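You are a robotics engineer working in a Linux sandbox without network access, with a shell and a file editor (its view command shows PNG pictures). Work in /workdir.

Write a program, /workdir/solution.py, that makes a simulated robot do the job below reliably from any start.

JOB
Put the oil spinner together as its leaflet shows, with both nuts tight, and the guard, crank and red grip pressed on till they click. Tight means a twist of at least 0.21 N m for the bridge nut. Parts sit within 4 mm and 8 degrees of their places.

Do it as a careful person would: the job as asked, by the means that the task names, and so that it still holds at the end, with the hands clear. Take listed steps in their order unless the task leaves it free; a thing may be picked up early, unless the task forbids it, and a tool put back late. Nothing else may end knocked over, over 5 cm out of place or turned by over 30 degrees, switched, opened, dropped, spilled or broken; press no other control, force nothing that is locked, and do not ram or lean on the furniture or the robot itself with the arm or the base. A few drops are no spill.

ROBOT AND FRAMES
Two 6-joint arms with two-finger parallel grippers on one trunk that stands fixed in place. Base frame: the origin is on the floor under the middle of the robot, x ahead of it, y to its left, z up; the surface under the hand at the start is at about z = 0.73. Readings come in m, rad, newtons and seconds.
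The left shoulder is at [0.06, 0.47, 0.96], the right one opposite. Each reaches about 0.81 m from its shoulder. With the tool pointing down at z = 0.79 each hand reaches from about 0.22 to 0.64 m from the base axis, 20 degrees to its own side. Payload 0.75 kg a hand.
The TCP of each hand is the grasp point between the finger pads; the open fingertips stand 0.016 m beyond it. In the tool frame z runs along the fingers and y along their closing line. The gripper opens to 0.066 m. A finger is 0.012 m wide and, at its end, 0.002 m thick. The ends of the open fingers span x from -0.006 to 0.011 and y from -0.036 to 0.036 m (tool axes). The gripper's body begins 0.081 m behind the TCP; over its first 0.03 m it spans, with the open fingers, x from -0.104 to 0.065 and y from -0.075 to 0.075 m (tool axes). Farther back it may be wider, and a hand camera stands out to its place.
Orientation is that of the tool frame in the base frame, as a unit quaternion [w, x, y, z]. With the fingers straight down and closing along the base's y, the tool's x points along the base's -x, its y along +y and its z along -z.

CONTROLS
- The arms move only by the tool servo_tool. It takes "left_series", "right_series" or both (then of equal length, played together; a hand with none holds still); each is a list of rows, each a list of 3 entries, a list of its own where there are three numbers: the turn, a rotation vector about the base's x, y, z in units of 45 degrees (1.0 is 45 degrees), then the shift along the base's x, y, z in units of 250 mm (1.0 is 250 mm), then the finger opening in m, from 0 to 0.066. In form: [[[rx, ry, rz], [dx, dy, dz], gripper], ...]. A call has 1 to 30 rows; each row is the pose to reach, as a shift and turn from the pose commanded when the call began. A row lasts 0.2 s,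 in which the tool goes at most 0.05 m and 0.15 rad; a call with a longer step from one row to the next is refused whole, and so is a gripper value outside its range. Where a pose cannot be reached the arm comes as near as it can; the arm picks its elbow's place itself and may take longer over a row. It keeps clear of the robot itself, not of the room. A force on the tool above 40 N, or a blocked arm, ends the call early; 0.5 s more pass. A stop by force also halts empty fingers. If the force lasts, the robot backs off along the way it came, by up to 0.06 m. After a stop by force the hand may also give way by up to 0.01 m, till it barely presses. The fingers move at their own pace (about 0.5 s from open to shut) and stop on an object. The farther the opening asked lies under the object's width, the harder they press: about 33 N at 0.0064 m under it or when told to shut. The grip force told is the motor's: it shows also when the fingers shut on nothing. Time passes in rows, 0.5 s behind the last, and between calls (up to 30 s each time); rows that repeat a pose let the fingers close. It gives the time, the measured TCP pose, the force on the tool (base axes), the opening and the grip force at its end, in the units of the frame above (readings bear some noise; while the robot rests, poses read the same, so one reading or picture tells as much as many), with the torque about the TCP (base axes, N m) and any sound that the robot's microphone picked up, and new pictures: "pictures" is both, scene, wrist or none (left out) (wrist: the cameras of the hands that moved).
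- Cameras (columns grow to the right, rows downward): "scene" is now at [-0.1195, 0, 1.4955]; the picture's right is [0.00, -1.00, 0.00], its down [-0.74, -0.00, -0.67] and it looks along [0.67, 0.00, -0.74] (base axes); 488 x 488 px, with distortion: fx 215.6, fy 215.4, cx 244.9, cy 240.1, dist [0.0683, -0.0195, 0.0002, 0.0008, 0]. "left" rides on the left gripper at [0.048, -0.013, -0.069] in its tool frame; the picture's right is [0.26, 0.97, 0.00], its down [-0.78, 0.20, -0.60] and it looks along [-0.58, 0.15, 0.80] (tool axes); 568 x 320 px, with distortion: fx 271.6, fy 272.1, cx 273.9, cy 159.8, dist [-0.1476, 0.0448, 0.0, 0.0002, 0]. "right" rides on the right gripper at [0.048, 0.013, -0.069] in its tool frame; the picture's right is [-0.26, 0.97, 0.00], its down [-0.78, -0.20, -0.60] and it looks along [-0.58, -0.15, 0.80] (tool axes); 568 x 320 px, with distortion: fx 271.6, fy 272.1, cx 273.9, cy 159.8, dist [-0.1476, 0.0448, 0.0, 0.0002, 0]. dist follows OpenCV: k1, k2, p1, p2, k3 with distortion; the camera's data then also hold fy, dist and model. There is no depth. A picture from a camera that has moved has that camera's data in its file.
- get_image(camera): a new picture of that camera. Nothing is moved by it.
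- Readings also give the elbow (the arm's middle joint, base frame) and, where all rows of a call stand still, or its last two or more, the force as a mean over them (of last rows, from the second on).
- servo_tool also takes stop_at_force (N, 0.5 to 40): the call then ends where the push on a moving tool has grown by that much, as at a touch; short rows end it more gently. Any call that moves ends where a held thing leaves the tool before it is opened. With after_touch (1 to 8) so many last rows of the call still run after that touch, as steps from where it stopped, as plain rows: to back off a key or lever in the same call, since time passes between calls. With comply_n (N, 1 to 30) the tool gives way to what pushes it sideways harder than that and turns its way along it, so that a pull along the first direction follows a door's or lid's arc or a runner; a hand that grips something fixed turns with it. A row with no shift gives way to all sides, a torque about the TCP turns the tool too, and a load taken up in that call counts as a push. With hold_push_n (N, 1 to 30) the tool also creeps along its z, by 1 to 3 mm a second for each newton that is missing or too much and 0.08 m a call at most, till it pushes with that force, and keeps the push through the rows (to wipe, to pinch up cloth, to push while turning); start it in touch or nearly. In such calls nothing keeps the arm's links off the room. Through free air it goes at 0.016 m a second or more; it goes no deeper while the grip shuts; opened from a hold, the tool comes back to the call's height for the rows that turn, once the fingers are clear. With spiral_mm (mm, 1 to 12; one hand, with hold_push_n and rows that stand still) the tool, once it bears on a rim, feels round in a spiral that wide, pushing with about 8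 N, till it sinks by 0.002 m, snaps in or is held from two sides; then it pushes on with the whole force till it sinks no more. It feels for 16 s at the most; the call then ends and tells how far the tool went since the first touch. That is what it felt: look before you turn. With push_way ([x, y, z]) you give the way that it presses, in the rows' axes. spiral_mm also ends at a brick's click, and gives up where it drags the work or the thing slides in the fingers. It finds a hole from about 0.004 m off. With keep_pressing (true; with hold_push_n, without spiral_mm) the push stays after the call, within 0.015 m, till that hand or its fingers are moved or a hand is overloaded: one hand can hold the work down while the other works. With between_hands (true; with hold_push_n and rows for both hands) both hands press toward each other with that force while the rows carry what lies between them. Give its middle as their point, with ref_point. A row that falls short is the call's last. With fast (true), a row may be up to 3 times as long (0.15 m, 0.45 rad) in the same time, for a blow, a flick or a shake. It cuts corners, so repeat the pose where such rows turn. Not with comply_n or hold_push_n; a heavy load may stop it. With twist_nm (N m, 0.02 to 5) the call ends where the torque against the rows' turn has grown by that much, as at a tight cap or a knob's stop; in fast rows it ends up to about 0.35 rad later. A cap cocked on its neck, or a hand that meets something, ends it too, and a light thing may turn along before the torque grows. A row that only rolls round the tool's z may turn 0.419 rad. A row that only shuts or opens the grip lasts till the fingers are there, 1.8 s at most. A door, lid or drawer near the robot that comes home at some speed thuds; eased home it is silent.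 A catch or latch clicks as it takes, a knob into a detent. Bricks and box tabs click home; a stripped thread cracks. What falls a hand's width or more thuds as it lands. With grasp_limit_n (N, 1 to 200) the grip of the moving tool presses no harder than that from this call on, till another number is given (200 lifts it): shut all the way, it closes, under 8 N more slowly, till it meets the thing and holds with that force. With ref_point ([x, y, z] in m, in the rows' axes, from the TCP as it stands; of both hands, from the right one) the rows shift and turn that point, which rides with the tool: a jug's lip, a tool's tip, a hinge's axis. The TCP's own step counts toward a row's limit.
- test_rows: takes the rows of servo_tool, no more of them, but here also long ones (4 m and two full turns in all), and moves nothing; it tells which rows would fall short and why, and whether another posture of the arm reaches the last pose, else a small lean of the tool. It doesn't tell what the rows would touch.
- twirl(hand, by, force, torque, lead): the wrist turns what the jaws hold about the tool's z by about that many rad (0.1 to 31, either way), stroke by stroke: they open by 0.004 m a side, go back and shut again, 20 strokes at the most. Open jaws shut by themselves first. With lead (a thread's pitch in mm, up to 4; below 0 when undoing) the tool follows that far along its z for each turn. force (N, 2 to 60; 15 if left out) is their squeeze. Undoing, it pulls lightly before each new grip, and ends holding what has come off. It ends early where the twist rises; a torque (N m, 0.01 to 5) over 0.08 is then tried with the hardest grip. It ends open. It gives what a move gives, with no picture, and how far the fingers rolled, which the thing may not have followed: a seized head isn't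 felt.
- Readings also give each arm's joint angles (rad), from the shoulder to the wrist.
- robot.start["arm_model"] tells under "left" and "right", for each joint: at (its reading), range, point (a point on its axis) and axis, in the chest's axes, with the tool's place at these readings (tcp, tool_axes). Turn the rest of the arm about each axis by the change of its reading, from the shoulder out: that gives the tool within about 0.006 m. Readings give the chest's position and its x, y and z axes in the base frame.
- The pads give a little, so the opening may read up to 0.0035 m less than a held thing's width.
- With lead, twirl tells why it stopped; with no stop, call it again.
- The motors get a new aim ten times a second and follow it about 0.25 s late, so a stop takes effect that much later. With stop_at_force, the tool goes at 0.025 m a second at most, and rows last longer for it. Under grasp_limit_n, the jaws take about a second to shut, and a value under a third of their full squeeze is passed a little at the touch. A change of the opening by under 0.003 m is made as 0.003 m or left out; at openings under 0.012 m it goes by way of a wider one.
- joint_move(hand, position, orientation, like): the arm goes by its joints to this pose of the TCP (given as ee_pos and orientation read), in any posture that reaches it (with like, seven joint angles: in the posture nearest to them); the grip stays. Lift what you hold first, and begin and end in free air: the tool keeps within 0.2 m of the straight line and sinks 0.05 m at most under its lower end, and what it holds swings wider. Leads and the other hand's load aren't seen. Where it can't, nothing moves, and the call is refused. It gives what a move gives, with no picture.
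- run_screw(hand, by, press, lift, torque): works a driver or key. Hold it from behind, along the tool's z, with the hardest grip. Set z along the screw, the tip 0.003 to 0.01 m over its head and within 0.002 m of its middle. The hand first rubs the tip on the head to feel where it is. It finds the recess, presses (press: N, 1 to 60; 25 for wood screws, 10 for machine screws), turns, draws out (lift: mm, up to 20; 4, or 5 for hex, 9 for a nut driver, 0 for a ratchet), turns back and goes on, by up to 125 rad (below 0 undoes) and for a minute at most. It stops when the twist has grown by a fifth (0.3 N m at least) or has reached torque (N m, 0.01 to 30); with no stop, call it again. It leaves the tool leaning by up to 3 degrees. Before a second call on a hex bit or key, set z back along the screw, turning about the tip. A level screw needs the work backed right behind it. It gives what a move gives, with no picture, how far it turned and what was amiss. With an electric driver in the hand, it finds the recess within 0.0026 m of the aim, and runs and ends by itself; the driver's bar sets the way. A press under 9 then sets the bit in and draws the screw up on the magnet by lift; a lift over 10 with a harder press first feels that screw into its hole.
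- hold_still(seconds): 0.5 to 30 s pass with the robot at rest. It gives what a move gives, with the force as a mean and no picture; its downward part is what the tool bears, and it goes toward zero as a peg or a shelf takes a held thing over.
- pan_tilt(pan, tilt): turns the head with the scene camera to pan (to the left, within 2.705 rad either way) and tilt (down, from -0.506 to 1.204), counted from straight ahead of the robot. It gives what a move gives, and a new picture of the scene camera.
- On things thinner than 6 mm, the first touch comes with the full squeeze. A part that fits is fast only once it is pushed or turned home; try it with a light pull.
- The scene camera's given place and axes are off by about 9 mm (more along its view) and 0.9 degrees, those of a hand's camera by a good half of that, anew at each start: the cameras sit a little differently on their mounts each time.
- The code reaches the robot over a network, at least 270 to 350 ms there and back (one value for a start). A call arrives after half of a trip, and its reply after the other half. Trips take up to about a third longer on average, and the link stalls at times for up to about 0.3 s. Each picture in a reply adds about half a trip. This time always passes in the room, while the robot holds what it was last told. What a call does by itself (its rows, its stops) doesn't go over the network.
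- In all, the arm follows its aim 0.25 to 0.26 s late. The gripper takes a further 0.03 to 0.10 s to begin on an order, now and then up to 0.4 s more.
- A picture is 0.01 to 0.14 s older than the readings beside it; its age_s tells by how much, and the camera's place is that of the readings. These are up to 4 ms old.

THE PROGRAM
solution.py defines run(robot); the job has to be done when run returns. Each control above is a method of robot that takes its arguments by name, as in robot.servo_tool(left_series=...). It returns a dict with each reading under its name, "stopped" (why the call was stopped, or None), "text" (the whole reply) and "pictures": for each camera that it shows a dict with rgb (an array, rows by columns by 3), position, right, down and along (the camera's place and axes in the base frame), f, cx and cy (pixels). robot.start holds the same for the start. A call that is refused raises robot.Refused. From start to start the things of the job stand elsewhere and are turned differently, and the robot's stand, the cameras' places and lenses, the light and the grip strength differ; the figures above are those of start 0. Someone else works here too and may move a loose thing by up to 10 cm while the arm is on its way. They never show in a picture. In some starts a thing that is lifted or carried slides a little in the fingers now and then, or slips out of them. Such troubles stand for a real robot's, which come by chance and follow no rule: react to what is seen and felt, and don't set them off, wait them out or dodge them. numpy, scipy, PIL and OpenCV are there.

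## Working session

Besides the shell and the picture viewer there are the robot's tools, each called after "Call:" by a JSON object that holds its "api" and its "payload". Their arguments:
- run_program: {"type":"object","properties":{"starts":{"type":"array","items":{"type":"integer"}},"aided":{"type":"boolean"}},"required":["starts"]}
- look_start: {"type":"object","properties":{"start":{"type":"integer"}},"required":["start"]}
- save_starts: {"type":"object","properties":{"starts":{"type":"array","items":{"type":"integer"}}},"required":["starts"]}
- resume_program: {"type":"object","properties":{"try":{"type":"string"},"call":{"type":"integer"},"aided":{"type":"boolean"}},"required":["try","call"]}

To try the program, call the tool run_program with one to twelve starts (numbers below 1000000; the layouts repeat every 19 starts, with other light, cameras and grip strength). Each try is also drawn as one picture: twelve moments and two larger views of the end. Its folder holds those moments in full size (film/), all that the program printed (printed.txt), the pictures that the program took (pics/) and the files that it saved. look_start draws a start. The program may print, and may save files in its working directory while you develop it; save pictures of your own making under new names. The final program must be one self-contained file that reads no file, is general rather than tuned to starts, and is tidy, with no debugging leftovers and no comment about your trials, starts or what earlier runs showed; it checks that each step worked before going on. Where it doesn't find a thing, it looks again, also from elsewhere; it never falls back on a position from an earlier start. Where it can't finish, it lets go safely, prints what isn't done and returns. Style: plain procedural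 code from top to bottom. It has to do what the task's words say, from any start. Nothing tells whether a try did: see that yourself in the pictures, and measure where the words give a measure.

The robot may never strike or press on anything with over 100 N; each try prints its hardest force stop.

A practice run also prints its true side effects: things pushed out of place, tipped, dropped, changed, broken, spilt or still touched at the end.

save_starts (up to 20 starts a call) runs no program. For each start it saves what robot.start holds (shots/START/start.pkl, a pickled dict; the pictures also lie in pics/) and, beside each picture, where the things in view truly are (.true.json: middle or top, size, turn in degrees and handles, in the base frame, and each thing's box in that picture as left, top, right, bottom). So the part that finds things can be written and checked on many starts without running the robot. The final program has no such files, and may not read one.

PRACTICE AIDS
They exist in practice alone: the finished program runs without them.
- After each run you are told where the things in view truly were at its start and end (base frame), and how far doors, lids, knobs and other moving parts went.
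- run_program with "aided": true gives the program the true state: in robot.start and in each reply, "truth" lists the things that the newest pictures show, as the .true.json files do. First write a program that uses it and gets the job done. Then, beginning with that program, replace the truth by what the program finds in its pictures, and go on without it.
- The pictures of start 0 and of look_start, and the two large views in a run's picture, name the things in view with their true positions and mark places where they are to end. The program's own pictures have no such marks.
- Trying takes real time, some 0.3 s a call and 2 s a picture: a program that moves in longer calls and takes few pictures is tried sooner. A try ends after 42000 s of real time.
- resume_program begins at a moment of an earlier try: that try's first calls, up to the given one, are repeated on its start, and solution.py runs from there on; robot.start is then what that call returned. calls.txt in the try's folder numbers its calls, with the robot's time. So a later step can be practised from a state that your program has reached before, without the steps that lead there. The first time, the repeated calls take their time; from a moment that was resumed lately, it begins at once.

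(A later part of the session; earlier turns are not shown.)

```bash
cd /workdir; pkill -f chaos.py; cat src/a_math.py src/b_solids.py src/c_kit.py src/d_vision.py
```

```text
"""Puts the oil spinner together with two soft arms, guided by the hand cameras.

Every part has a small solid model. The models' outlines are fitted to the pictures,
which gives the places of the parts, of the base and of the hands themselves.
"""
import cv2
import numpy as np
from scipy.ndimage import maximum_filter
from scipy.spatial import cKDTree
from scipy.spatial.transform import Rotation

MM = 0.001
DEG = np.pi / 180
UP = np.array([0.0, 0.0, 1.0])
HANDS = ('left', 'right')
OTHER = {'left': 'right', 'right': 'left'}


# ---------------------------------------------------------------- frames

def unit(v):
    return v / np.maximum(np.linalg.norm(v, axis=-1, keepdims=True), 1e-12)


def rot(vector):
    return cv2.Rodrigues(np.array(vector, float))[0]


def rotvec(matrix):
    return Rotation.from_matrix(matrix[:3, :3]).as_rotvec()


def frame(place=(0, 0, 0), turn=(0, 0, 0)):
    """A 4 x 4 pose from a place and a rotation (vector or matrix)."""
    pose = np.eye(4)
    pose[:3, :3] = turn if np.ndim(turn) == 2 else rot(turn)
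    pose[:3, 3] = place
    return pose


def about_x(angle):
    return frame(turn=(angle, 0, 0))


def about_y(angle):
    return frame(turn=(0, angle, 0))


def about_z(angle):
    return frame(turn=(0, 0, angle))


def inverse(pose):
    return frame(-pose[:3, :3].T @ pose[:3, 3], pose[:3, :3].T)


def carry(pose, points):
    return np.asarray(points) @ pose[:3, :3].T + pose[:3, 3]


def nudged(pose, shift=(0, 0, 0), turn=(0, 0, 0), pivot=None):
    """The pose turned about a pivot (its own origin if none) and shifted, in the outer frame's axes."""
    pivot = pose[:3, 3] if pivot is None else pivot
    matrix = rot(turn)
    return frame(pivot + matrix @ (pose[:3, 3] - pivot) + shift, matrix @ pose[:3, :3])


def raised(pose, height):
    return frame(pose[:3, 3] + UP * height, pose[:3, :3])


def turn_onto(a, b):
    """The shortest rotation vector that takes direction a to direction b."""
    axis = np.cross(a, b)
    return unit(axis + [1e-12, 0, 0]) * np.arctan2(np.linalg.norm(axis), np.dot(a, b))


def bearing_of(v):
    return np.arctan2(v[1], v[0])


def wrapped(angle):
    return (angle + np.pi) % (2 * np.pi) - np.pi


def expect(condition, complaint):
    if not condition:
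        raise RuntimeError(complaint)


# ---------------------------------------------------------------- solid models

COLOURS = ('grey', 'green', 'orange', 'yellow', 'red', 'black', 'white')
FACES = np.array([[0, 3, 2, 1], [4, 5, 6, 7], [0, 1, 5, 4], [1, 2, 6, 5], [2, 3, 7, 6], [3, 0, 4, 7]])
BLOCK_EDGES = [(0, 1, 0, 2), (1, 2, 0, 3), (2, 3, 0, 4), (3, 0, 0, 5), (4, 5, 1, 2), (5, 6, 1, 3),
               (6, 7, 1, 4), (7, 4, 1, 5), (0, 4, 5, 2), (1, 5, 2, 3), (2, 6, 3, 4), (3, 7, 4, 5)]


def lathe(colour, profile, x=0.0, y=0.0, kind='solid'):
    """A round solid from its (radius, height) corners in mm, counter-clockwise."""
    corners = np.array(profile, float) * MM
    step = np.roll(corners, -1, 0) - corners
    at, (r, high), low = np.array([x, y, 0]) * MM, corners.max(0), corners[:, 1].min()
    return {'colour': colour, 'kind': kind, 'corners': corners, 'at': at, 'bounds': at + [(-r, -r, low), (r, r, high)],
            'normals': unit(np.stack([step[:, 1], -step[:, 0]], 1))}


def tube(colour, inner, outer, low, high, x=0.0, y=0.0, bevel=0.0, kind='solid'):
    top = [(outer, high - bevel), (outer - bevel, high)] if bevel else [(outer, high)]
    return lathe(colour, [(inner, low), (outer, low)] + top + [(inner, high)], x, y, kind)


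def block(colour, bottom, low, high, top=None, edges=BLOCK_EDGES):
    """A six-sided solid between two rectangles (x0, x1, y0, y1), in mm."""
    points = np.array([(r[i], r[j], z) for r, z in ((bottom, low), (top or bottom, high))
                       for i, j in ((0, 2), (1, 2), (1, 3), (0, 3))], float) * MM
    quads = points[FACES]
    normals = unit(np.cross(quads[:, 2] - quads[:, 0], quads[:, 3] - quads[:, 1]))
    return {'colour': colour, 'kind': 'solid', 'points': points, 'normals': normals,
            'offsets': np.sum(normals * quads[:, 0], 1), 'edges': edges, 'bounds': (points.min(0), points.max(0))}


def along(a, b, gap):
    count = max(1, int(np.linalg.norm(b - a) / gap))
    return a + np.outer((np.arange(count) + 0.5) / count, b - a)


def block_outline(solid, eye, gap):
    front = solid['normals'] @ eye > solid['offsets']
    for i, j, f, g in solid['edges']:
        if front[f] != front[g]:
            a, b = solid['points'][i], solid['points'][j]
            yield (along(a, b, gap), unit(b - a), solid['normals'][f if front[f] else g],
                   solid['normals'][f] + solid['normals'][g], 1.0)


def lathe_outline(solid, eye, gap):
    corners, normals, at = solid['corners'], solid['normals'], solid['at']
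    eye = eye - at
    for i, (r, z) in enumerate(corners):
        before, after = normals[i - 1], normals[i]
        bend = np.arctan2(before[0] * after[1] - before[1] * after[0], before @ after)
        if solid['kind'] == 'hole' and r > corners[0, 0]:
            continue
        if r > 0 and bend > 0.01:
            count = max(8, int(2 * np.pi * r / gap))
            angle = np.arange(count) * 2 * np.pi / count
            out = np.stack([np.cos(angle), np.sin(angle), 0 * angle], 1)
            points = out * r + UP * z
            n0, n1 = out * before[0] + UP * before[1], out * after[0] + UP * after[1]
            f0, f1 = np.sum(n0 * (eye - points), 1) > 0, np.sum(n1 * (eye - points), 1) > 0
            weight = np.where(f0 != f1, 1.0, 0.4 * (f0 & (bend > 1.2)))
            keep = weight > 0
            yield ((points + at)[keep], np.cross(UP, out)[keep], (n0 * f0[:, None] + n1 * f1[:, None])[keep],
                   (n0 + n1)[keep], weight[keep])
        r1, z1 = corners[(i + 1) % len(corners)]
        if after[0] > 0.3 and abs(z1 - z) > 0.6 * gap:
            cosine = (after[0] * r + after[1] * (z - eye[2])) / (after[0] * np.hypot(eye[0], eye[1]) + 1e-12)
            for side in (-1, 1) if abs(cosine) < 1 else ():
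                angle = bearing_of(eye) + side * np.arccos(cosine)
                out = np.array([np.cos(angle), np.sin(angle), 0])
                a, b, normal = at + out * r + UP * z, at + out * r1 + UP * z1, out * after[0] + UP * after[1]
                yield along(a, b, gap), unit(b - a), normal, normal, 1.0


def outline(model, eye, gap):
    """Rows of point, tangent, facing normal, outward direction, weight, colour and solid along a model's edges."""
    rows = [np.zeros((0, 15))]
    for number, solid in enumerate(model):
        for points, tangent, facing, outward, weight in (
                block_outline if 'points' in solid else lathe_outline)(solid, eye, gap):
            part = np.empty((len(points), 15))
            part[:, :3], part[:, 3:6], part[:, 6:9], part[:, 9:12] = points, tangent, facing, outward
            part[:, 12], part[:, 13], part[:, 14] = weight, COLOURS.index(solid['colour']), number
            rows.append(part)
    return np.concatenate(rows)


def hidden_by(model, points, eye):
    """Which of the points the model hides from the eye (all in the model's frame)."""
    hidden = np.zeros(len(points), bool)
    ray = eye - points + 1e-9
    for solid in model:
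        if solid['kind'] != 'solid':
            continue
        if 'points' in solid:
            speed = ray @ solid['normals'].T
            t = (solid['offsets'] - points @ solid['normals'].T) / speed
            hidden |= np.where(speed < 0, t, 0).max(1).clip(0) < np.where(speed > 0, t, 1).min(1).clip(None, 1)
            continue
        p = points - solid['at']
        a, b, c = (ray[:, :2] ** 2).sum(1), (ray[:, :2] * p[:, :2]).sum(1), (p[:, :2] ** 2).sum(1)
        for (r0, z0), (r1, z1) in zip(solid['corners'], np.roll(solid['corners'], -1, 0)):
            if z0 == z1:
                t = (z0 - p[:, 2]) / ray[:, 2]
                square = a * t * t + 2 * b * t + c
                hidden |= (t > 0) & (t < 1) & ((square - r0 * r0) * (square - r1 * r1) < 0)
            elif r0 + r1 > 0:
                slope = (r1 - r0) / (z1 - z0)
                u, v = r0 + slope * (p[:, 2] - z0), slope * ray[:, 2]
                qa, qb = a - v * v, b - u * v
                disc = qb * qb - qa * (c - u * u)
                for sign in (-1, 1):
                    t = (sign * np.sqrt(np.abs(disc)) - qb) / qa
                    z = p[:, 2] + t * ray[:, 2]
                    hidden |= (disc > 0) & (t > 0) & (t < 1) & ((z - z0) * (z - z1) < 0)
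    return hidden



def surface(model, gap=5 * MM):
    """Points strewn over a model's faces."""
    found = []
    for solid in model:
        if 'points' in solid:
            for a, b, c, d in solid['points'][FACES[1:]]:
                for s in np.linspace(0, 1, int(np.linalg.norm(d - a) / gap) + 2):
                    found.append(np.linspace(a + (d - a) * s, b + (c - b) * s, int(np.linalg.norm(b - a) / gap) + 2))
        elif solid['kind'] != 'hole':
            for a, b in zip(solid['corners'], np.roll(solid['corners'], -1, 0)):
                for r, z in np.linspace(a, b, int(np.linalg.norm(b - a) / gap) + 1, endpoint=False):
                    angle = np.linspace(0, 2 * np.pi, int(2 * np.pi * r / gap) + 3, endpoint=False)
                    found.append(solid['at'] + np.stack([r * np.cos(angle), r * np.sin(angle), z + 0 * angle], 1))
    return np.concatenate(found)


def within(points, low, high):
    return points[:, ((points > low[:, None]) & (points < high[:, None])).all(0)]


def gaps_to(model, pose, cloud, most=30 * MM):
    """For each solid of a model (a round one taken as the ring round it) the gap to a cloud of 3 x n points."""
    bounds = np.array([solid['bounds'] for solid in model]) + [[-most], [most]]
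    cloud = within(pose[:3, :3].T @ (cloud - pose[:3, 3:]), bounds[:, 0].min(0), bounds[:, 1].max(0))
    gaps = np.full(len(model), most)
    for k, solid in enumerate(model if cloud.size else ()):
        points = within(cloud, *bounds[k])
        if 'points' in solid:
            beyond = solid['normals'] @ points - solid['offsets'][:, None]
        else:
            (r0, z0), (r1, z1) = solid['corners'].min(0), solid['corners'].max(0)
            r = np.hypot(*(points[:2] - solid['at'][:2, None]))
            beyond = np.stack([r - r1, r0 - r, points[2] - z1, z0 - points[2]])
        gaps[k] = np.min(np.sqrt((np.maximum(beyond, 0) ** 2).sum(0)) + np.minimum(beyond.max(0), 0), initial=most)
    return gaps


# ---------------------------------------------------------------- the kit and the hand

BOARD, TABLE = 0.738, 0.730
POST = 88.3
NUT = {'gates': (178,), 'loose': 171.3, 'turns': 0,
       'holds': [(0, 0, 11, 29, 0), (0, 0, 13, 29, 0.6), (0, 0, 15, 29, 1.5), (0, 0, 6, 29, 3)],
       'model': [tube('black', 4.25, 14.6, 4.5, 14.8, bevel=1.2), tube('black', 4.25, 9, 0, 4.5),
                 tube('yellow', 4.25, 8.75, 14.8, 15)]}

# In the leaflet's order, all in mm. seat: the part's place on the base, from the foot of the spindle.
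# gates: heights at which it meets a guide on its way down (the base, unless guides names others).
# turns: in how many ways it looks the same when turned about its axis (0: in any). holds: where the pads
# can take it (back, aside, up), its width there and how much worse that is than the best hold.
# loose: its height before it is fastened. top: the face that the fingers can press, and their opening for that.
KIT = {
    'base': {'seat': (0, 0, 0), 'turns': 1, 'model': [
        block('green', (-123.4, 74.5, -104.5, 104.5), 3.5, 10.4), tube('green', 0, 44.7, 11, 44, bevel=1.4),
        tube('grey', 0, 4.85, 44, 112.7, bevel=2), tube('black', 17.5, 21.2, 11.3, 15, -96.2),
        *[tube('grey', 0, 6.9, 11, 151.6, 0, y) for y in (POST, -POST)],
        *[tube('grey', 0, 3.7, 151.6, 178, 0, y, bevel=1.5) for y in (POST, -POST)],
        *[tube('grey', 0, 2.5, 11, 58.5, -73.4, y, bevel=1.2) for y in (10.7, -10.7)]]},
    'cup': {'seat': (-96.3, 0, 12), 'gates': (50, 18), 'turns': 0, 'holds': [(0, 0, 20, 35, 0)], 'model': [
        lathe('yellow', [(0, 0), (15.9, 0), (17.6, 27), (14.5, 27), (14.5, 3), (0, 3)])]},
    'pan': {'seat': (0, 0, 44), 'gates': (113, 59), 'turns': 1,
            'holds': [(0, 0, 14, 21.6, 0), (0, 0, 16, 21.6, 0.8), (0, 66.2, 16, 3, 3), (0, -66.2, 16, 3, 3)], 'model': [
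        lathe('grey', [(10.8, 0), (67.7, 0), (67.7, 28), (64.8, 28), (64.8, 3), (10.8, 3)]),
        tube('grey', 5.4, 10.8, 0, 14.3),
        *[block('grey', (-93.6, -67, *span), 0, top) for *span, top in ((-6.8, -5, 9.9), (-5, 5, 3), (5, 6.8, 9.9))]]},
    'bush': {'seat': (0, 0, 58.3), 'gates': (113,), 'turns': 0, 'holds': [(0, 0, 11, 26, 0), (0, 0, 13, 26, 0.6)],
             'model': [tube('white', 5.45, 13, 0.3, 13.9)]},
    'basket': {'seat': (0, 0, 72.3), 'gates': (113,), 'turns': 0,
               'holds': [(0, 0, 75, 11.8, 0), (0, 0, 90, 11.8, 0.6)], 'model': [
        lathe('grey', [(0, 0), (53.3, 0), (54, 48.6), (51.6, 48.6), (51.6, 3), (0, 3)]),
        tube('grey', 0, 10, 3, 46), tube('grey', 0, 5.9, 46, 118, bevel=1.5)]},
    'guard': {'seat': (0, 0, 65), 'gates': (121, 72), 'guides': ('pan',), 'turns': 0,
              'holds': [(0, side, up, 2.1, 0.3 * (up - 57)) for side in (66.4, -66.4) for up in (57, 60)], 'model': [
        lathe('orange', [(69, 0), (72.7, 0), (72.7, 11.6), (65.3, 11.6), (65.3, 7.4), (69, 7.4)]),
        tube('grey', 65.3, 67.4, 11.6, 66, kind='clear')]},
    'lid': {'seat': (0, 0, 124.1), 'gates': (190,), 'guides': ('basket',), 'turns': 0,
            'holds': [(0, 0, 21, 33.8, 0)], 'model': [
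        lathe('orange', [(16.9, 0), (63, 0), (63, 6.5), (67.6, 6.5), (67.6, 9.7), (16.9, 9.7)]),
        tube('orange', 7.4, 16.9, 0, 24)]},
    'bridge': {'seat': (0, 0, 151.6), 'gates': (190, 178), 'turns': 2,
               'holds': [(back, 0, up, 33.8, (back / 40) ** 2 + 0.2 * (up - 11) ** 2)
                         for back in (0, 25, 45, 60) for up in (11, 13, 14.5)], 'model': [
        block('green', (-16.9, 16.9, -103.5, 103.5), 0.3, 11.7),
        *[tube('green', r, r + 3, 0, 12, 0, y, kind='hole') for r, y in ((10.5, 0), (4.8, POST), (4.8, -POST))]]},
    'right nut': {'seat': (0, -POST, 163.6), **NUT},
    'left nut': {'seat': (0, POST, 163.6), **NUT},
    'bearing': {'seat': (0, 0, 150.8), 'gates': (190,), 'guides': ('basket', 'bridge'), 'turns': 0,
                'loose': 185, 'top': (20.8, 18), 'lying': 100,
                'holds': [(0, 0, 17, 30, 0), (0, 0, 13, 30, 1), (0, 0, 10.5, 30, 1.5), (3, 0, 17, 30, 2), (-3, 0, 17, 30, 2)],
                'model': [
        lathe('yellow', [(6.55, 0), (8.6, 0), (9.7, 1.5), (9.7, 12.8), (15, 12.8), (15, 20.8), (6.55, 20.8)])]},
    'crank': {'seat': (0, 0, 178.2), 'gates': (190,), 'guides': ('basket',), 'turns': 1, 'loose': 182, 'top': (19.5, 8),
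              'holds': [(0, 0, 13, 27.6, 0), (0, 0, 21, 27.6, 1.5)], 'model': [
        tube('black', 0, 13.8, 0, 19.5, bevel=1), block('black', (9, 59.3, -9.8, 9.8), 1.5, 11),
        tube('grey', 0, 3.9, 11, 28, 48.7, bevel=1.2)]},
    'grip': {'seat': (48.7, 0, 190.2), 'gates': (206,), 'guides': ('crank',), 'turns': 0, 'loose': 198, 'top': (33, 6),
             'lying': 85, 'holds': [(0, 0, 26, 24.2, 0), (0, 0, 8, 20, 2.5)], 'model': [
        lathe('red', [(0, 0), (9, 0), (10, 1.2), (10.01, 17.3), (12.15, 24.4), (11.95, 30), (8.6, 33), (0, 33)])]},
}
PARTS = list(KIT)[1:]
NUTS = ('right nut', 'left nut')
CLICKING = ('guard', 'crank', 'grip')
FASTENED = CLICKING + NUTS + ('bearing',)
SMALL = ('cup', 'bush', 'bearing', 'grip') + NUTS
CLOUDS = {name: surface(KIT[name]['model']) for name in KIT}
MIDDLES = {name: (cloud.min(0) + cloud.max(0)) / 2 for name, cloud in CLOUDS.items()}
GRASPS = {}
SIZES = {name: np.linalg.norm(cloud - MIDDLES[name], axis=1).max() for name, cloud in CLOUDS.items()}

# The hand in its tool frame. A finger's sections: z, x from and to, y from and to (outward from the pad).
PAD = np.array([3.2, 0, 8.5]) * MM
FINGERTIP = np.array([3.5, 0, 15.3]) * MM
FINGER_EDGE = np.array([10.9, 0, 3.3]) * MM
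FINGER_BACK = np.array([-5.7, 0, 3.3]) * MM
WIDE = 0.066
FINGER = [(15.3, -1.5, 8.5, 0, 1.8), (-22, -14.5, 16, 3.6, 17.9), (-48, -26, 28, 4, 26), (-79, -26, 26, 4, 26)]
HAND_BODY = [block('black', (-22, 21, -75, 75), -110, -79), block('black', (-39, 22, -26, 26), -165, -88),
             block('black', (20, 65, -23, 23), -91, -68), block('black', (-105, -39, -27, 27), -140, -93),
             block('black', (-36, 36, -36, 36), -230, -150)]
FOREARM_BODY = [block('black', (-32, 32, -32, 32), 0, 300)]
FOREARM_CLOUD = surface(FOREARM_BODY, 15 * MM)
ROBOT_CLOUD = surface([block('black', (90, 174, -600, 600), 790, 834)]
                      + [tube('black', 0, 75, 833, 990, 60, y) for y in (470, -470)], 12 * MM)

# The board under the base, the leaflet behind it, and the room that is left to the other kits beside the board.
WORK_BOARD = block('grey', (-165, 165, -430, 430), -8, 0)
LEAFLET = block('white', (0, 2, -210, 210), -7, 257, (86, 88, -210, 210))
LEAFLET_CLOUD = surface([block('white', (-5, 192, -214, 214), -8, 262, (81, 95, -214, 214))], 12 * MM)
OTHER_KITS = [tube('white', 0, 18, -8, 60, 45, -525), block('white', (160, 250, -590, -518), -8, 20),
              block('white', (70, 250, -800, -580), -8, 175)]


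def fingers(opening, pieces=3):
    """The two fingers as blocks, from the tips upward."""
    solids = []
    for low, high in zip(FINGER[1:pieces + 1], FINGER):
        for side in (1, -1):
            bottom, top = [(x0, x1, *sorted(side * (opening / 2 / MM + y) for y in span))
                           for _, x0, x1, *span in (low, high)]
            solids.append(block('black', bottom, low[0], high[0], top, BLOCK_EDGES[4:] if high[0] > 0 else []))
    return solids


HAND_CORNERS = np.concatenate([solid['points'] for solid in fingers(0) + HAND_BODY])

# ---------------------------------------------------------------- fitting models to pictures

def project(view, points):
    """Pixels of points given in the camera's frame."""
    k1, k2, p1, p2, k3 = view['dist']
    depth = np.maximum(points[..., 2], 1e-4)
    x, y = np.clip(points[..., 0] / depth, -1.8, 1.8), np.clip(points[..., 1] / depth, -1.8, 1.8)
    r2 = x * x + y * y
    gain = 1 + r2 * (k1 + r2 * (k2 + r2 * k3))
    return np.stack([x * gain + 2 * p1 * x * y + p2 * (r2 + 2 * x * x),
                     y * gain + p1 * (r2 + 2 * y * y) + 2 * p2 * x * y], -1) * view['focal'] + view['centre']


def in_sight(view, points):
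    """Which points (in the camera's frame) fall into the picture and beside the hand's own fingers."""
    pixel = project(view, points)
    height, width = view['open'].shape
    inside = (points[..., 2] > 0.02) & (pixel > 4).all(-1) & (pixel < (width - 5, height - 5)).all(-1)
    inside[inside] = view['open'][pixel[inside][:, 1].astype(int), pixel[inside][:, 0].astype(int)]
    return inside


def ramp(value, low, high):
    return np.clip((value - low) / (high - low), 0, 1)


def colour_maps(image):
    """How well each pixel suits each of COLOURS, in percent."""
    hue, sat, val = cv2.split(cv2.cvtColor(cv2.GaussianBlur(image, (0, 0), 0.8) + 2, cv2.COLOR_RGB2HSV))
    hue = np.where(hue > 300, hue - 360, hue)
    maps = {'grey': ramp(sat, 0.6, 0.4),
            'green': ramp(hue, 100, 125) * ramp(hue, 195, 175) * ramp(sat, 0.2, 0.35),
            'orange': ramp(hue, 8, 15) * ramp(hue, 38, 32) * ramp(sat, 0.5, 0.65),
            'yellow': ramp(hue, 28, 35) * ramp(hue, 70, 58) * ramp(sat, 0.55, 0.72),
            'red': ramp(hue, -20, -10) * ramp(hue, 16, 10) * ramp(sat, 0.5, 0.65),
            'black': ramp(val, 90, 50) * ramp(sat, 0.7, 0.5),
            'white': ramp(sat, 0.35, 0.22) * ramp(val, 50, 100)}
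    return np.stack([100 * maps[name] for name in COLOURS]).astype(np.uint8)


def new_view(picture):
    image = picture['rgb']
    return {'image': image, 'colours': colour_maps(np.float32(image)), 'maps': {}, 'open': np.ones(image.shape[:2], bool),
            'focal': np.array([picture['f'], picture.get('fy', picture['f'])]),
            'centre': np.array([picture['cx'], picture['cy']]), 'dist': picture.get('dist', np.zeros(5))}


def search_maps(view, spread):
    """Edge strength in eight directions, then the colour maps, in percent and smeared over about 'spread' pixels."""
    maps = view['maps']
    if 'edges' not in maps:
        soft = cv2.GaussianBlur(np.log(np.float32(view['image']) + 20), (0, 0), 0.7)
        gx, gy = cv2.Sobel(soft, -1, 1, 0) / 8, cv2.Sobel(soft, -1, 0, 1) / 8
        xx, xy, yy = (gx * gx).sum(2), (gx * gy).sum(2), (gy * gy).sum(2)
        slope = [np.sqrt(np.abs(xx * np.cos(a) ** 2 + xy * np.sin(2 * a) + yy * np.sin(a) ** 2)).astype(np.float32)
                 for a in np.arange(8) * np.pi / 8]
        across = [np.maximum(slope[i] - 1.5 * slope[i - 4] - 0.005, 0) for i in range(8)]
        maps['edges'] = [np.uint8(100 * g / (g + 0.04) + 0.5) for g in across]
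    if spread not in maps:
        disc = cv2.getStructuringElement(cv2.MORPH_ELLIPSE, (2 * int(spread * 0.7) + 1,) * 2)
        layers = [cv2.GaussianBlur(np.float32(layer), (0, 0), spread * 0.6)
                  for layer in [cv2.dilate(edges, disc) for edges in maps['edges']] + list(view['colours'])]
        layers[:8] = [edges - 0.7 * cv2.blur(edges, (int(6 * spread) + 9,) * 2) for edges in layers[:8]]
        maps[spread] = np.rint(layers).astype(np.int8)
    return maps[spread]


def visible_edges(items, poses, gap_px):
    """For each item (view, model, weight) the edge points that its picture should show."""
    outlines = []
    for (view, model, weight), pose in zip(items, poses):
        eye = inverse(pose)[:3, 3]
        rows = outline(model if weight else [], eye, gap_px * max(np.linalg.norm(eye), 0.07) / view['focal'][0])
        outlines.append(rows[in_sight(view, carry(pose, rows[:, :3]))])
    owner = np.concatenate([np.full(len(rows), k) for k, rows in enumerate(outlines)])
    lifted = np.concatenate([carry(pose, rows[:, :3] + rows[:, 6:9] * 0.3 * MM) for rows, pose in zip(outlines, poses)])
    seen = np.ones(len(owner), bool)
    for (view, model, _), pose in zip(items, poses):
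        test, back = seen & np.array([item[0] is view for item in items])[owner], inverse(pose)
        seen[test] = ~hidden_by(model, carry(back, lifted[test]), back[:3, 3])
    found = []
    for k, ((view, _, weight), pose) in enumerate(zip(items, poses)):
        rows = outlines[k][seen[owner == k]]
        points = carry(pose, rows[:, :3])
        pixel = project(view, points)
        tangent = project(view, points + rows[:, 3:6] @ pose[:3, :3].T * 1e-4) - pixel
        outward = project(view, points + rows[:, 9:12] @ pose[:3, :3].T * 1e-4) - pixel
        normal = unit(tangent)[:, ::-1] * (1, -1)
        normal *= np.where(np.sum(normal * outward, 1) < 0, -1, 1)[:, None]
        length = np.linalg.norm(tangent, axis=1) * points[:, 2] / (1e-4 * view['focal'][0])
        moves = [axis + 0 * points for axis in np.eye(3)] + [np.cross(axis, points - pose[:3, 3]) for axis in np.eye(3)]
        found.append({'pixel': pixel, 'normal': normal, 'colour': rows[:, 13].astype(int), 'solid': rows[:, 14],
                      'weight': weight * rows[:, 12] * np.minimum(length, 1),
                      'slope': (project(view, points + np.array(moves) * 1e-5) - pixel).transpose(1, 2, 0) / 1e-5})
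    return found


def suitability(view, edges, moves, spread):
    """How well an outline suits the picture's edges and colours after each of some small moves (6 x n)."""
    maps = search_maps(view, spread)
    height, width = maps.shape[1:]
    u, v = [edges['pixel'][:, k, None].astype(np.float32) + 0.5
            + edges['slope'][:, k].astype(np.float32) @ moves.astype(np.float32) for k in (0, 1)]
    direction = np.round(np.arctan2(*edges['normal'].T[::-1]) / (np.pi / 8)).astype(int) % 8
    total = 0
    for layer, side, gain in ((direction, 0, 1.0), (8 + edges['colour'], -1, 0.5), (8 + edges['colour'], 1, -0.3)):
        step = (edges['normal'] * side * (1.5 + 0.5 * spread)).astype(np.float32)
        index = (np.clip(u + step[:, :1], 0, width - 1).astype(np.int32)
                 + width * (np.clip(v + step[:, 1:], 0, height - 1).astype(np.int32) + height * layer[:, None]))
        total = total + gain * edges['weight'].astype(np.float32) @ maps.take(index).astype(np.float32)
    return total / 100


def coarse_fit(items, poses_of, twists, spreads):
    """Random search, ever narrower, for the x at which edges and colours suit the pictures best."""
    random = np.random.default_rng(0)
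    x = np.zeros(twists.shape[2])
    scatter = np.eye(len(x)) * 1.2
    for spread in spreads:
        found, origin = visible_edges(items, poses_of(x), 6), x
        amount = sum(edges['weight'].sum() for edges in found) + 1e-9
        for _ in range(2):
            tries = x + random.standard_normal((700, len(x))) @ scatter.T
            tries[0] = x
            score = sum(suitability(item[0], edges, twist @ (tries - origin).T, spread) / amount
                        for item, edges, twist in zip(items, found, twists) if len(edges['pixel']))
            best = tries[np.argsort(0.002 * (tries ** 2).sum(1) - score)[:30]]
            x = best[:6].mean(0)
            scatter = np.linalg.cholesky(0.8 * (best - x).T @ (best - x) / 30 + 0.2 * scatter @ scatter.T)
    return x


def nearest_edges(view, edges, reach):
    """Along each edge point's normal: the offset to the likeliest edge in the picture, and its clearness."""
    half = int(2.5 * reach) + 3
    steps = np.arange(-half, half + 0.1, 0.5)
    line = edges['pixel'][:, None] + edges['normal'][:, None] * steps[:, None]
    tangent, image = (edges['normal'][:, ::-1] * (1, -1))[:, None], np.float32(view['image'])
    strip = sum(cv2.remap(image, (line + tangent * k).astype(np.float32), None, cv2.INTER_CUBIC,
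                          borderMode=cv2.BORDER_REPLICATE) for k in (-1.2, 0, 1.2)) / 3
    change = strip[:, 3:] - strip[:, :-3]
    slope = np.sqrt((change ** 2).sum(2) + 3 * ((change - change.mean(2, keepdims=True)) ** 2).sum(2))
    left, mid, right = slope[:, :-2], slope[:, 1:-1], slope[:, 2:]
    offset = steps[2:-3] + 0.25 + np.clip(0.25 * (right - left) / np.maximum(2 * mid - left - right, 1e-6), -0.3, 0.3)
    floor = 5 + 0.08 * strip[:, 2:-3].mean(2)
    clear = mid ** 2 / (mid ** 2 + floor ** 2) * ((mid >= left) & (mid > right))
    pick = np.argmax(clear * mid ** 0.5 * np.exp(-0.5 * (offset / reach) ** 2), 1)[:, None]
    return np.take_along_axis(offset, pick, 1)[:, 0], np.take_along_axis(clear, pick, 1)[:, 0]


def fit(items, poses_of, size, roaming=True):
    """Finds the x (in units of its expected scatter) for which the items' outlines lie on the pictures' edges.

    poses_of(x) gives each item's pose in its camera's frame. Unless roaming, only the nearest edges count.
    Returns x, its covariance and, for each item, how much outline is in view, how much of that lies on an edge
    and how much has its colour.
    """
    before = np.array(poses_of(np.zeros(size)))
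    change = (np.array([poses_of(step) for step in np.eye(size) * 1e-3]) - before) / 1e-3
    spin = change[..., :3, :3] @ before[:, :3, :3].transpose(0, 2, 1)
    twists = np.concatenate([change[..., :3, 3], spin[..., [2, 0, 1], [1, 2, 0]]], 2).transpose(1, 2, 0)
    fitted = [item[2] > 0 for item in items]
    effects = twists[fitted] * [[1], [1], [1], [0.05], [0.05], [0.05]]
    strengths, ways = np.linalg.svd(np.concatenate(effects), full_matrices=False)[1:]
    ways = ways[:max(1, np.sum(strengths > 1 * MM))].T
    widest = np.max(np.linalg.norm(effects, 2, (1, 2)) / np.linalg.norm(before[fitted, :3, 3], axis=1))
    spreads = (16, 10, 6, 3, 1.5)[int(widest < 3.5 * DEG) + int(widest < 0.8 * DEG):]
    x = ways @ coarse_fit(items, lambda few: poses_of(ways @ few), twists @ ways, spreads if roaming else ())
    for reach in (2.5, 2.0, 1.5, 1.2, 1.2, 1.2):
        normal_matrix, pull, marks = np.eye(size), -x, np.zeros((len(items), 3))
        for (view, _, _), edges, twist, mark in zip(items, visible_edges(items, poses_of(x), 3), twists, marks):
            if len(edges['pixel']) < 2:
                continue
            offset, clear = nearest_edges(view, edges, reach)
            weight = edges['weight'] * clear / (1 + (offset / (0.7 * reach)) ** 2) ** 2
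            rows = np.c_[np.einsum('ij,ijk->ik', edges['normal'], edges['slope']), offset,
                         edges['normal'], np.ones(len(offset))]
            for solid in np.unique(edges['solid']):
                # Each solid may look a little shifted or swollen; the last three columns take that up.
                sums = rows.T @ (rows * (weight * (edges['solid'] == solid))[:, None])
                sums /= 1 + sums[9, 9] / 80
                sums = sums[:7, :7] - sums[:7, 7:] @ np.linalg.solve(sums[7:, 7:] + np.diag([16, 16, 4]), sums[7:, :7])
                normal_matrix = normal_matrix + twist.T @ sums[:6, :6] @ twist
                pull = pull + twist.T @ sums[:6, 6]
            u, v = np.round(edges['pixel'] - 2 * edges['normal']).astype(int).T
            mark[:] = edges['weight'] @ np.c_[rows[:, 9], clear * np.exp(-0.3 * offset ** 2),
                                              view['colours'][edges['colour'], v, u] / 100]
        x = x + np.linalg.solve(normal_matrix, pull)
    return x, np.linalg.inv(normal_matrix), marks
```

```bash
cd /workdir; cat src/e_state.py src/g_motion.py
```

```text
# ---------------------------------------------------------------- the arms and what is known of the room

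SHOULDER = {'left': np.array([0.06, 0.47, 0.96]), 'right': np.array([0.06, -0.47, 0.96])}
MIRROR = {'left': np.array([-1, 1, 1, -1, 1, -1.0]), 'right': np.ones(6)}
UPPER_ARM, FOREARM, HAND_LENGTH, BEND = 0.3059, 0.3, 0.1997, 0.196
LOWEST = np.array([-3.054, -1.815, 0.035, -3.054, -1.8326, -3.054])
HIGHEST = np.array([3.054, 1.2217, 3.1067, 3.054, 2.199, 3.054])

# How far an arm's readings may be off: joint offsets, shift of the arm, fixed error of the tool,
# error of the tool that changes with the posture, sag of the shoulder.
ARM_SCATTER = np.r_[np.array([1.2, 0.6, 0.6, 3, 2, 3]) * DEG, [4 * MM] * 3, [0.7 * MM] * 3, [0.3 * DEG] * 3,
                    [0.5 * MM] * 3, [0.15 * DEG] * 3, 0.7 * DEG]

# All errors and places form one estimate with one covariance; SLOTS tells whose rows are which.
SLOTS = {**{hand: np.arange(22) + 22 * k for k, hand in enumerate(HANDS)},
         **{name: np.arange(6) + 44 + 6 * k for k, name in enumerate(KIT)}}
COVARIANCE = np.zeros((44 + 6 * len(KIT),) * 2)
ARMS = {}       # hand -> readings, errors, camera mount and last command
THINGS = {}     # name -> 'on' (table, base or a hand) and 'pose' (in the frame of that)
ROOM = {}       # the robot, the board, the places to keep out of, the part whose turn it is and those that are fast


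def forearm_pose(hand, joints):
    q = joints * MIRROR[hand]
    return frame(SHOULDER[hand], UP * q[0]) @ about_y(q[1] + BEND) @ frame(UP * UPPER_ARM, (0, q[2] - BEND, 0))


def forward(hand, joints):
    q = joints * MIRROR[hand]
    return (forearm_pose(hand, joints) @ frame(UP * FOREARM, UP * q[3]) @ about_y(q[4])
            @ frame(UP * HAND_LENGTH, UP * q[5]))


def backward(hand, poses):
    """The joints, elbow up and wrist bent forward, for one pose or many; nearly straight where it is too far."""
    x, y, z = np.moveaxis(poses[..., :3, 3] - poses[..., :3, 2] * HAND_LENGTH - SHOULDER[hand], -1, 0)
    bend = np.arccos(np.clip((x * x + y * y + z * z - UPPER_ARM ** 2 - FOREARM ** 2) / (2 * UPPER_ARM * FOREARM), -1, 0.99))
    lean = np.arctan2(np.hypot(x, y), z) - np.arctan2(FOREARM * np.sin(bend), UPPER_ARM + FOREARM * np.cos(bend))
    waist = np.arctan2(y, x)
    a, b = waist[..., None], (lean + bend)[..., None]
    ahead = np.cos(a) * poses[..., 0, :3] + np.sin(a) * poses[..., 1, :3]
    aside = np.cos(a) * poses[..., 1, :3] - np.sin(a) * poses[..., 0, :3]
    under = np.cos(b) * ahead - np.sin(b) * poses[..., 2, :3]
    along_arm = np.sin(b) * ahead + np.cos(b) * poses[..., 2, :3]
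    return MIRROR[hand] * np.stack([waist, lean - BEND, bend + BEND, np.arctan2(aside[..., 2], under[..., 2]),
                                    np.arccos(np.clip(along_arm[..., 2], -1, 1)),
                                    np.arctan2(along_arm[..., 1], -along_arm[..., 0])], -1)


def joint_errors(errors, joints):
    stretch = 0.5 * (np.sin(joints[..., 1:2] + BEND) + np.sin(joints[..., 1:2] + joints[..., 2:3])) - 0.5
    return errors[:6] + stretch * (0, errors[21], 0, 0, 0, 0)


def tool_error(errors):
    return frame(errors[9:12] + errors[15:18], errors[12:15] + errors[18:21])


def tool_pose(hand, arm=None, change=0):
    """Where the tool truly is at the arm's readings."""
    arm, errors = arm or ARMS[hand], ARMS[hand]['errors'] + change
    return (frame(errors[6:9]) @ forward(hand, arm['joints'] + joint_errors(errors, arm['joints']))
            @ arm['rest'] @ tool_error(errors))


def joints_for(hand, pose):
    """The readings at which the tool truly has this pose."""
    errors = ARMS[hand]['errors']
    joints = backward(hand, frame(-errors[6:9]) @ pose @ inverse(tool_error(errors)))
    return joints - joint_errors(errors, joints)


def pose_at(hand, joints):
    return tool_pose(hand, {'joints': joints, 'rest': np.eye(4)})


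def take_readings(reply):
    if ROOM['part'] in CLICKING and any(sound in str(reply.get('heard')) for sound in ('snap', 'click')):
        ROOM['fast'].add(ROOM['part'])
    for hand, arm in ARMS.items():
        if hand + '_joint angles' in reply:
            w, x, y, z = reply[hand + '_orientation']
            read = frame(reply[hand + '_ee_pos'], Rotation.from_quat([x, y, z, w]).as_matrix())
            arm['joints'] = np.delete(np.array(reply[hand + '_joint angles']), 2)
            arm['rest'] = inverse(forward(hand, arm['joints'])) @ read
            arm['opening'] = reply[hand + '_opening']
            arm['force'] = np.array(reply.get(hand + '_mean force', reply[hand + '_ft_force']))
            arm['torque'] = np.array(reply[hand + '_wrist_torque'])
    return reply


def holding(hand):
    return next((name for name, thing in THINGS.items() if thing['on'] == hand), None)


def things_on(support):
    return [name for name, thing in THINGS.items() if thing['on'] == support]


def varied(name, change):
    """A thing's pose on its support, shifted and turned (about the pads, its foot or its middle)."""
    thing = THINGS[name]
    pivot = PAD if thing['on'] in HANDS else carry(thing['pose'], MIDDLES[name] * (thing['on'] == 'table'))
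    return nudged(thing['pose'], change[SLOTS[name][:3]], change[SLOTS[name][3:]], pivot)


def pose_of(name, tools=None, change=np.zeros(len(COVARIANCE))):
    support = THINGS[name]['on']
    if support in HANDS:
        return (tools[support] if tools else tool_pose(support)) @ varied(name, change)
    return (pose_of('base', tools, change) if support == 'base' else np.eye(4)) @ varied(name, change)


def middle_of(name):
    return carry(pose_of(name), MIDDLES[name])


def underside(name, pose):
    """The level of a part's lowest point in a pose."""
    return (CLOUDS[name] @ pose[2, :3]).min() + pose[2, 3]


def doubt(name, shift, turn, spin=np.zeros(3)):
    """Allows for a thing to have moved by so many mm and degrees along and about its support's axes, and one more."""
    rows = SLOTS[name]
    COVARIANCE[rows, rows] += np.r_[np.ones(3) * shift * MM, np.ones(3) * turn * DEG] ** 2 + 1e-12
    COVARIANCE[np.ix_(rows[3:], rows[3:])] += np.outer(spin, spin) * DEG ** 2


def believe(name, support, pose, shift, turn):
    THINGS[name] = {'on': support, 'pose': pose}
    COVARIANCE[SLOTS[name]] = COVARIANCE[:, SLOTS[name]] = 0
    doubt(name, shift, turn)


def hand_view(hand):
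    """A new picture of a hand's camera, with the readings that go with it and the hand's own fingers masked."""
    view = new_view(take_readings(ROOM['robot'].get_image(camera=hand))['pictures'][hand])
    view.update(hand=hand, arms={each: dict(ARMS[each]) for each in HANDS})
    mask_fingers(view)
    return view


def scene_view(pan, tilt):
    picture = ROOM['robot'].pan_tilt(pan=pan, tilt=tilt)['pictures']['scene']
    left, _, right = np.linalg.svd(np.stack([picture['right'], picture['down'], picture['along']], 1))
    return {**new_view(picture), 'pose': frame(picture['position'], left @ right)}


def forget_postures(view):
    """Lets what was learnt of the tools' passing errors fade by how far the arms have moved since."""
    for hand, arm in ARMS.items():
        joints, rows = view['arms'][hand]['joints'], SLOTS[hand][15:21]
        keep = np.exp(-np.abs(joints - arm['seen at']) @ (2, 2, 2, 1, 1, 0.5) - 0.02)
        COVARIANCE[rows] *= keep
        COVARIANCE[:, rows] *= keep
        COVARIANCE[rows, rows] += (1 - keep ** 2) * ARM_SCATTER[15:21] ** 2
        arm['errors'][15:21] *= keep
        arm['seen at'] = joints


def mask_fingers(view):
    covered = np.zeros(view['open'].shape, np.uint8)
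    for solid in fingers(view['arms'][view['hand']]['opening']):
        corners = carry(inverse(ARMS[view['hand']]['mount']), solid['points'])
        slices = np.linspace(corners[:4], corners[4:], 5)
        for pair in np.concatenate([slices[:-1], slices[1:]], 1):
            if pair[:, 2].min() > 0.01:
                cv2.fillConvexPoly(covered, cv2.convexHull(project(view, pair).astype(np.int32)), 1)
    view['open'] = cv2.dilate(covered, np.ones((7, 7), np.uint8)) == 0


def camera_pose(view):
    if 'hand' not in view:
        return view['pose']
    return tool_pose(view['hand'], view['arms'][view['hand']]) @ ARMS[view['hand']]['mount']


def in_line(eye, name, other):
    """Whether the other thing may hide some of the named one."""
    a, b = middle_of(name) - eye, middle_of(other) - eye
    far, near = np.linalg.norm(a), np.linalg.norm(b)
    return (near - SIZES[other] < far + SIZES[name]
            and np.linalg.norm(a / far - b / near) < 1.2 * (SIZES[name] / far + SIZES[other] / near))


def weigh(views, names, roaming=True):
    """Fits the named things and the arms' errors to hand pictures, and tells how well the first fits; changes nothing."""
    entries, rows = [], [SLOTS[name] for name in names]
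    for k, view in enumerate(views):
        eye, other = camera_pose(view)[:3, 3], OTHER[view['hand']]
        entries += [(k, name, KIT[name]['model'], float(name in names)) for name in THINGS
                    if any(in_line(eye, wanted, name) for wanted in names)]
        at_work = np.linalg.norm(tool_pose(other, view['arms'][other])[:3, 3] - eye) < 0.3
        entries += [(k, other, fingers(view['arms'][other]['opening']) + HAND_BODY, 0.5)] * int(at_work)
        rows += [SLOTS[view['hand']]] + [SLOTS[other]] * int(at_work or holding(other) in names)
    rows = np.unique(np.concatenate(rows))
    root = np.linalg.cholesky(COVARIANCE[np.ix_(rows, rows)])
    basis = np.linalg.solve(root, COVARIANCE[rows]).T

    def poses_of(x):
        change = basis @ x
        tools = [{hand: tool_pose(hand, view['arms'][hand], change[SLOTS[hand]]) for hand in HANDS} for view in views]
        eyes = [inverse(both[view['hand']] @ ARMS[view['hand']]['mount']) for both, view in zip(tools, views)]
        return [eyes[k] @ (tools[k][name] if name in HANDS else pose_of(name, tools[k], change))
                for k, name, _, _ in entries]

    items = [(views[k], model, weight) for k, _, model, weight in entries]
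    x, covariance, marks = fit(items, poses_of, len(rows), roaming)
    amount, edge, colour = marks[[entry[1] == names[0] for entry in entries]].sum(0)
    return {'change': basis @ x, 'learnt': basis @ (np.eye(len(x)) - covariance) @ basis.T,
            'edges': edge / (amount + 6), 'colour': colour / (amount + 1e-9), 'surprise': x @ x}


def merit(trial):
    return trial['edges'] - 0.003 * trial['surprise']


def adopt(trial):
    for hand in HANDS:
        ARMS[hand]['errors'] = ARMS[hand]['errors'] + trial['change'][SLOTS[hand]]
    for name in THINGS:
        THINGS[name]['pose'] = varied(name, trial['change'])
    COVARIANCE[:] -= trial['learnt']


def observe(views, names, least=0.5, jump=None):
    """Learns from the pictures if they show the first of the named things about where it is thought to be.

    It may also have made a jump of so many mm and degrees, if that suits the pictures clearly better.
    """
    forget_postures(views[-1])
    trial, steady = weigh(views, names), COVARIANCE.copy()
    if THINGS[names[0]]['on'] in HANDS and merit(trial) < 0.84:
        trial = max(trial, weigh(views, names, roaming=False), key=merit)
    if jump and merit(trial) < 0.84:
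        doubt(names[0], *jump)
        jumped = weigh(views, names)
        if merit(jumped) > max(merit(trial) + (0.04 if views[1:] else 0.06), 0.58):
            trial = jumped
        else:
            COVARIANCE[:] = steady
    if merit(trial) >= least:
        adopt(trial)
    for view in views:
        view['maps'].clear()
    return merit(trial) >= least


def observe_turn(views, name, span):
    """Finds within a span of degrees how a part is turned, from the spout or arm that stands out from its hub."""
    model, turns = KIT[name]['model'], np.arange(-span, span + 1)
    key = [solid for solid in model if 'points' in solid or solid['at'].any()]
    suited, amount = np.zeros(len(turns)), np.full(len(turns), 15.0)
    for view in views:
        eye, other = inverse(camera_pose(view)), OTHER[view['hand']]
        items = [(view, key, 1), (view, model[:1], 0), (view, fingers(view['arms'][other]['opening']) + HAND_BODY, 0)]
        for k, turn in enumerate(turns):
            pose = eye @ pose_of(name) @ about_z(turn * DEG)
            edges = visible_edges(items, [pose, pose, eye @ tool_pose(other, view['arms'][other])], 1.5)[0]
            suited[k] += suitability(view, edges, np.zeros((6, 1)), 1)[0]
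            amount[k] += edges['weight'].sum()
    scores = suited / amount + 0.04 * (turns == 0)
    if scores.max() > 0.27:
        THINGS[name]['pose'] = THINGS[name]['pose'] @ about_z(turns[scores.argmax()] * DEG)
    doubt(name, 0, 0, THINGS[name]['pose'][:3, 2] * 1.5)


# ---------------------------------------------------------------- moving the soft arms

FRICTION = np.array([2, 12, 6, 2, 2, 2]) * 0.001        # rad by which a turning joint trails its command
STIFFNESS = np.array([150, 250, 235, 72, 70, 25.0])     # N m per rad
TRUST = np.array([0.25, 0.4, 0.35, 0.15, 0.15, 0.15])    # share of a small miss that is put down to the command
PARKED = {hand: frame((0.3, SHOULDER[hand][1] * 1.1, 1.08), (0, 170 * DEG, 0)) for hand in HANDS}


def jacobian(hand, joints):
    """The tool's shift and turn for each joint's turn."""
    pose = forward(hand, joints)
    moved = [forward(hand, joints + step) for step in np.eye(6) * 1e-5]
    return np.array([np.r_[m[:3, 3] - pose[:3, 3], rotvec(m[:3, :3] @ pose[:3, :3].T)] for m in moved]).T / 1e-5


def sag(hand, joints):
    """How far the joints' commands lie from where the arm's weight lets them rest."""
    slopes, pose = jacobian(hand, joints), forward(hand, joints)
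    tipping = np.cross(slopes[3:].T, pose[:3, 2])[:, 2]
    return np.r_[0, 0.04 * (slopes[2, 1] - HAND_LENGTH * tipping[1]), -0.008, 0.009 * tipping[3:]]


def within_limits(joints):
    return np.clip(joints, np.r_[LOWEST[:2], BEND + 0.07, LOWEST[3:]] + 0.04, HIGHEST - 0.04)


def reaches(hand, pose):
    lack = (pose_at(hand, within_limits(joints_for(hand, pose))) - pose) * (0.1, 0.1, 0.1, 1)
    return np.abs(lack).max() < 4 * MM


def send(hand, aims, rest=2, opening=None, **options):
    """Sets the fingers, plays joint commands as rows of the tool, and lets the arm come to rest on the last."""
    arm = ARMS[hand]
    aims = [within_limits(aim) for aim in aims]
    aims = [aim for a, b in zip([arm['aim']] + aims, aims) for aim in between(hand, a, b, 38 * MM)]
    if opening is not None:
        arm['grip'], aims = opening, [arm['aim']] + aims
    aims = aims + aims[-1:] * rest
    for first in range(0, len(aims), 30):
        start, rows = forward(hand, arm['aim']), []
        for aim in aims[first:first + 30]:
            pose = forward(hand, aim)
            rows.append([list(rotvec(pose[:3, :3] @ start[:3, :3].T) / (45 * DEG)),
                         list((pose[:3, 3] - start[:3, 3]) / 0.25), float(np.clip(arm['grip'], 0, WIDE))])
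        reply = take_readings(ROOM['robot'].servo_tool(**{hand + '_series': rows}, **options))
        short = reply['stopped'] or any('out of reach' in key for key in reply) and 'out of reach'
        arm['aim'] = arm['joints'] + sag(hand, arm['joints']) if short else aim
        if 'left the tool' in reply['text']:
            arm['width'] = np.inf
        harmless = not reply['stopped'] and not arm['at work'] and np.abs(aim - arm['aim']).max() < 0.06
        expect(not short or harmless, f'the {hand} arm stopped short: {short}')


def travel(hand, goal, opening=None):
    """Takes the hand through free air to a posture, slowly near both ends. The fingers narrow before, or widen after."""
    arm = ARMS[hand]
    expect(goal is not None, f'the {hand} hand has nowhere to go')
    if opening is not None and opening < arm['grip']:
        set_grip(hand, opening)
    arm['goal'], route = goal, plan_route(hand, goal)
    expect(route, f'the {hand} hand has no free way')
    fine = np.array([arm['joints']] + [joints for a, b in zip([arm['joints']] + route, route)
                                       for joints in between(hand, a, b, 4 * MM) + [b] * 3 * (b is not goal)])
    fastest, k, aims = 6 if holding(hand) else 7, 0, []
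    while k < len(fine) - 1:
        ahead = k + int(np.clip(min(2 + k / 2, (len(fine) - k) / 2), 1, fastest))
        aims.append(fine[ahead] + sag(hand, fine[ahead]) + FRICTION * np.tanh((fine[ahead] - fine[k]) / 0.003))
        k = ahead
    send(hand, aims)
    arm['aim'] = arm['aim'] - 0.6 * (goal - arm['joints'])
    if opening is not None and opening > arm['grip']:
        set_grip(hand, opening)


def parked(hand):
    return np.abs(ARMS[hand]['joints'] - backward(hand, PARKED[hand])).max() < 0.06


def park(hand):
    """Takes the hand out of the way; a move by the joints then sets its command to a known pose."""
    joints = backward(hand, PARKED[hand])
    if 'base' in THINGS and not parked(hand):
        travel(hand, joints)
    x, y, z, w = Rotation.from_matrix(PARKED[hand][:3, :3]).as_quat()
    take_readings(ROOM['robot'].joint_move(hand=hand, position=list(PARKED[hand][:3, 3]), orientation=[w, x, y, z],
                                           like=list(np.insert(joints, 2, 0))))
    ARMS[hand]['aim'] = joints


def steer(hand, pose, push=0.0, point=PAD, free=True):
    """One straight move to a pose near by."""
    start = tool_pose(hand)
    shift, turn = pose[:3, 3] - start[:3, 3], rotvec(pose @ inverse(start))
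    shares = np.linspace(0, 1, int(max(np.linalg.norm(shift), 0.08 * np.linalg.norm(turn)) / (5 * MM)) + 2)
    follow(hand, [nudged(start, shift * share, turn * share) for share in shares[1:]], push, point, free)


def follow(hand, poses, push=0.0, point=PAD, free=True, **options):
    """Takes the tool through poses; each joint is led by its play, and bent for a downward push at a point.

    Commands are only given as steps, so what the joints then lack tells where the command truly stands;
    the more surely if the hand is in free air.
    """
    arm, start = ARMS[hand], tool_pose(hand)
    path = joints_for(hand, np.array([start] + poses))
    path += arm['joints'] - path[0]
    leads = FRICTION * np.clip(np.diff(path, axis=0) / 0.0015, -1, 1)
    wrench = -push * np.r_[UP, np.cross(start[:3, :3] @ point, UP)]
    aims = [joints + lead + sag(hand, joints) + jacobian(hand, joints).T @ wrench / STIFFNESS
            for joints, lead in list(zip(path, np.r_[leads[:1], leads]))[len(poses) == 1:]]
    send(hand, aims, 1, **options)
    lack = np.clip(path[-2], path[-1] + leads[-1] - FRICTION, path[-1] + leads[-1] + FRICTION) - arm['joints']
    if free and not push:
        expect(abs(arm['force'][2]) < 15, f'the {hand} hand is held up')
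        arm['aim'] = arm['aim'] - lack * (TRUST + (0.85 - TRUST) * ramp(np.abs(lack).max(), 0.006, 0.025))
    elif not push:
        arm['aim'] = arm['aim'] - 0.6 * TRUST * lack / max(np.abs(lack).max() / 0.008, 1)


def miss(hand, pose, point):
    """By how much a point that rides with the tool is off, and by what angle the tool is."""
    now = tool_pose(hand)
    return carry(now, point) - carry(pose, point), np.linalg.norm(rotvec(now @ inverse(pose)))


def settle(hand, pose, tolerance=0.8 * MM, point=PAD, free=True):
    for count in range(10 if free else 5):
        shift, turn = miss(hand, pose, point)
        if max(np.hypot(*shift[:2]), abs(shift[2]) / 2, turn * 0.07) < tolerance * (1 + 0.1 * count):
            return
        expect(reaches(hand, pose), f'the {hand} arm does not reach so far')
        steer(hand, pose, free=free)


def glide(hand, pose, step=20 * MM):
    """Goes straight to a pose near by, making up after each step for what the joints trailed."""
    start = tool_pose(hand)
    shift, turn = pose[:3, 3] - start[:3, 3], rotvec(pose @ inverse(start))
    count = int(max(np.linalg.norm(shift), 0.08 * np.linalg.norm(turn)) / step) + 1
    for share in np.arange(1, count + 1) / count:
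        steer(hand, nudged(start, shift * share, turn * share))


def feed(hand, pose, point=PAD, slack=0.0, most=9, way=1):
    """Goes straight down (or up) to a pose till it is there or held back by so many newtons; returns what is left.

    Within slack the hand is left to follow a guide sideways.
    """
    push, step, shift = 0, 3 * MM, miss(hand, pose, point)[0]
    for _ in range(50):
        if way * shift[2] < 0.6 * MM or push > most or ARMS[hand]['force'][2] > 32:
            break
        aside = unit(shift[:2]) * min(np.hypot(*shift[:2]), slack)
        drop = min(step, way * shift[2] + 0.3 * MM)
        steer(hand, frame((*aside, shift[2] - way * drop)) @ pose, way * push, point, False)
        before, shift = shift[2], miss(hand, pose, point)[0]
        went = way * (before - shift[2]) > 0.35 * drop + 0.1 * MM * push
        push, step = (max(push - 3, 0), min(step + 1 * MM, 7 * MM)) if went else (push + 3, 2 * MM)
    return way * shift[2]


def set_grip(hand, opening, **options):
    send(hand, [], 2, opening, **options)


def ease(hand):
    """Takes the push out of the arm, so that it stays where it is when it comes free."""
    arm = ARMS[hand]
    send(hand, between(hand, arm['aim'], arm['joints'] + sag(hand, arm['joints']), 8 * MM), 1)
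```

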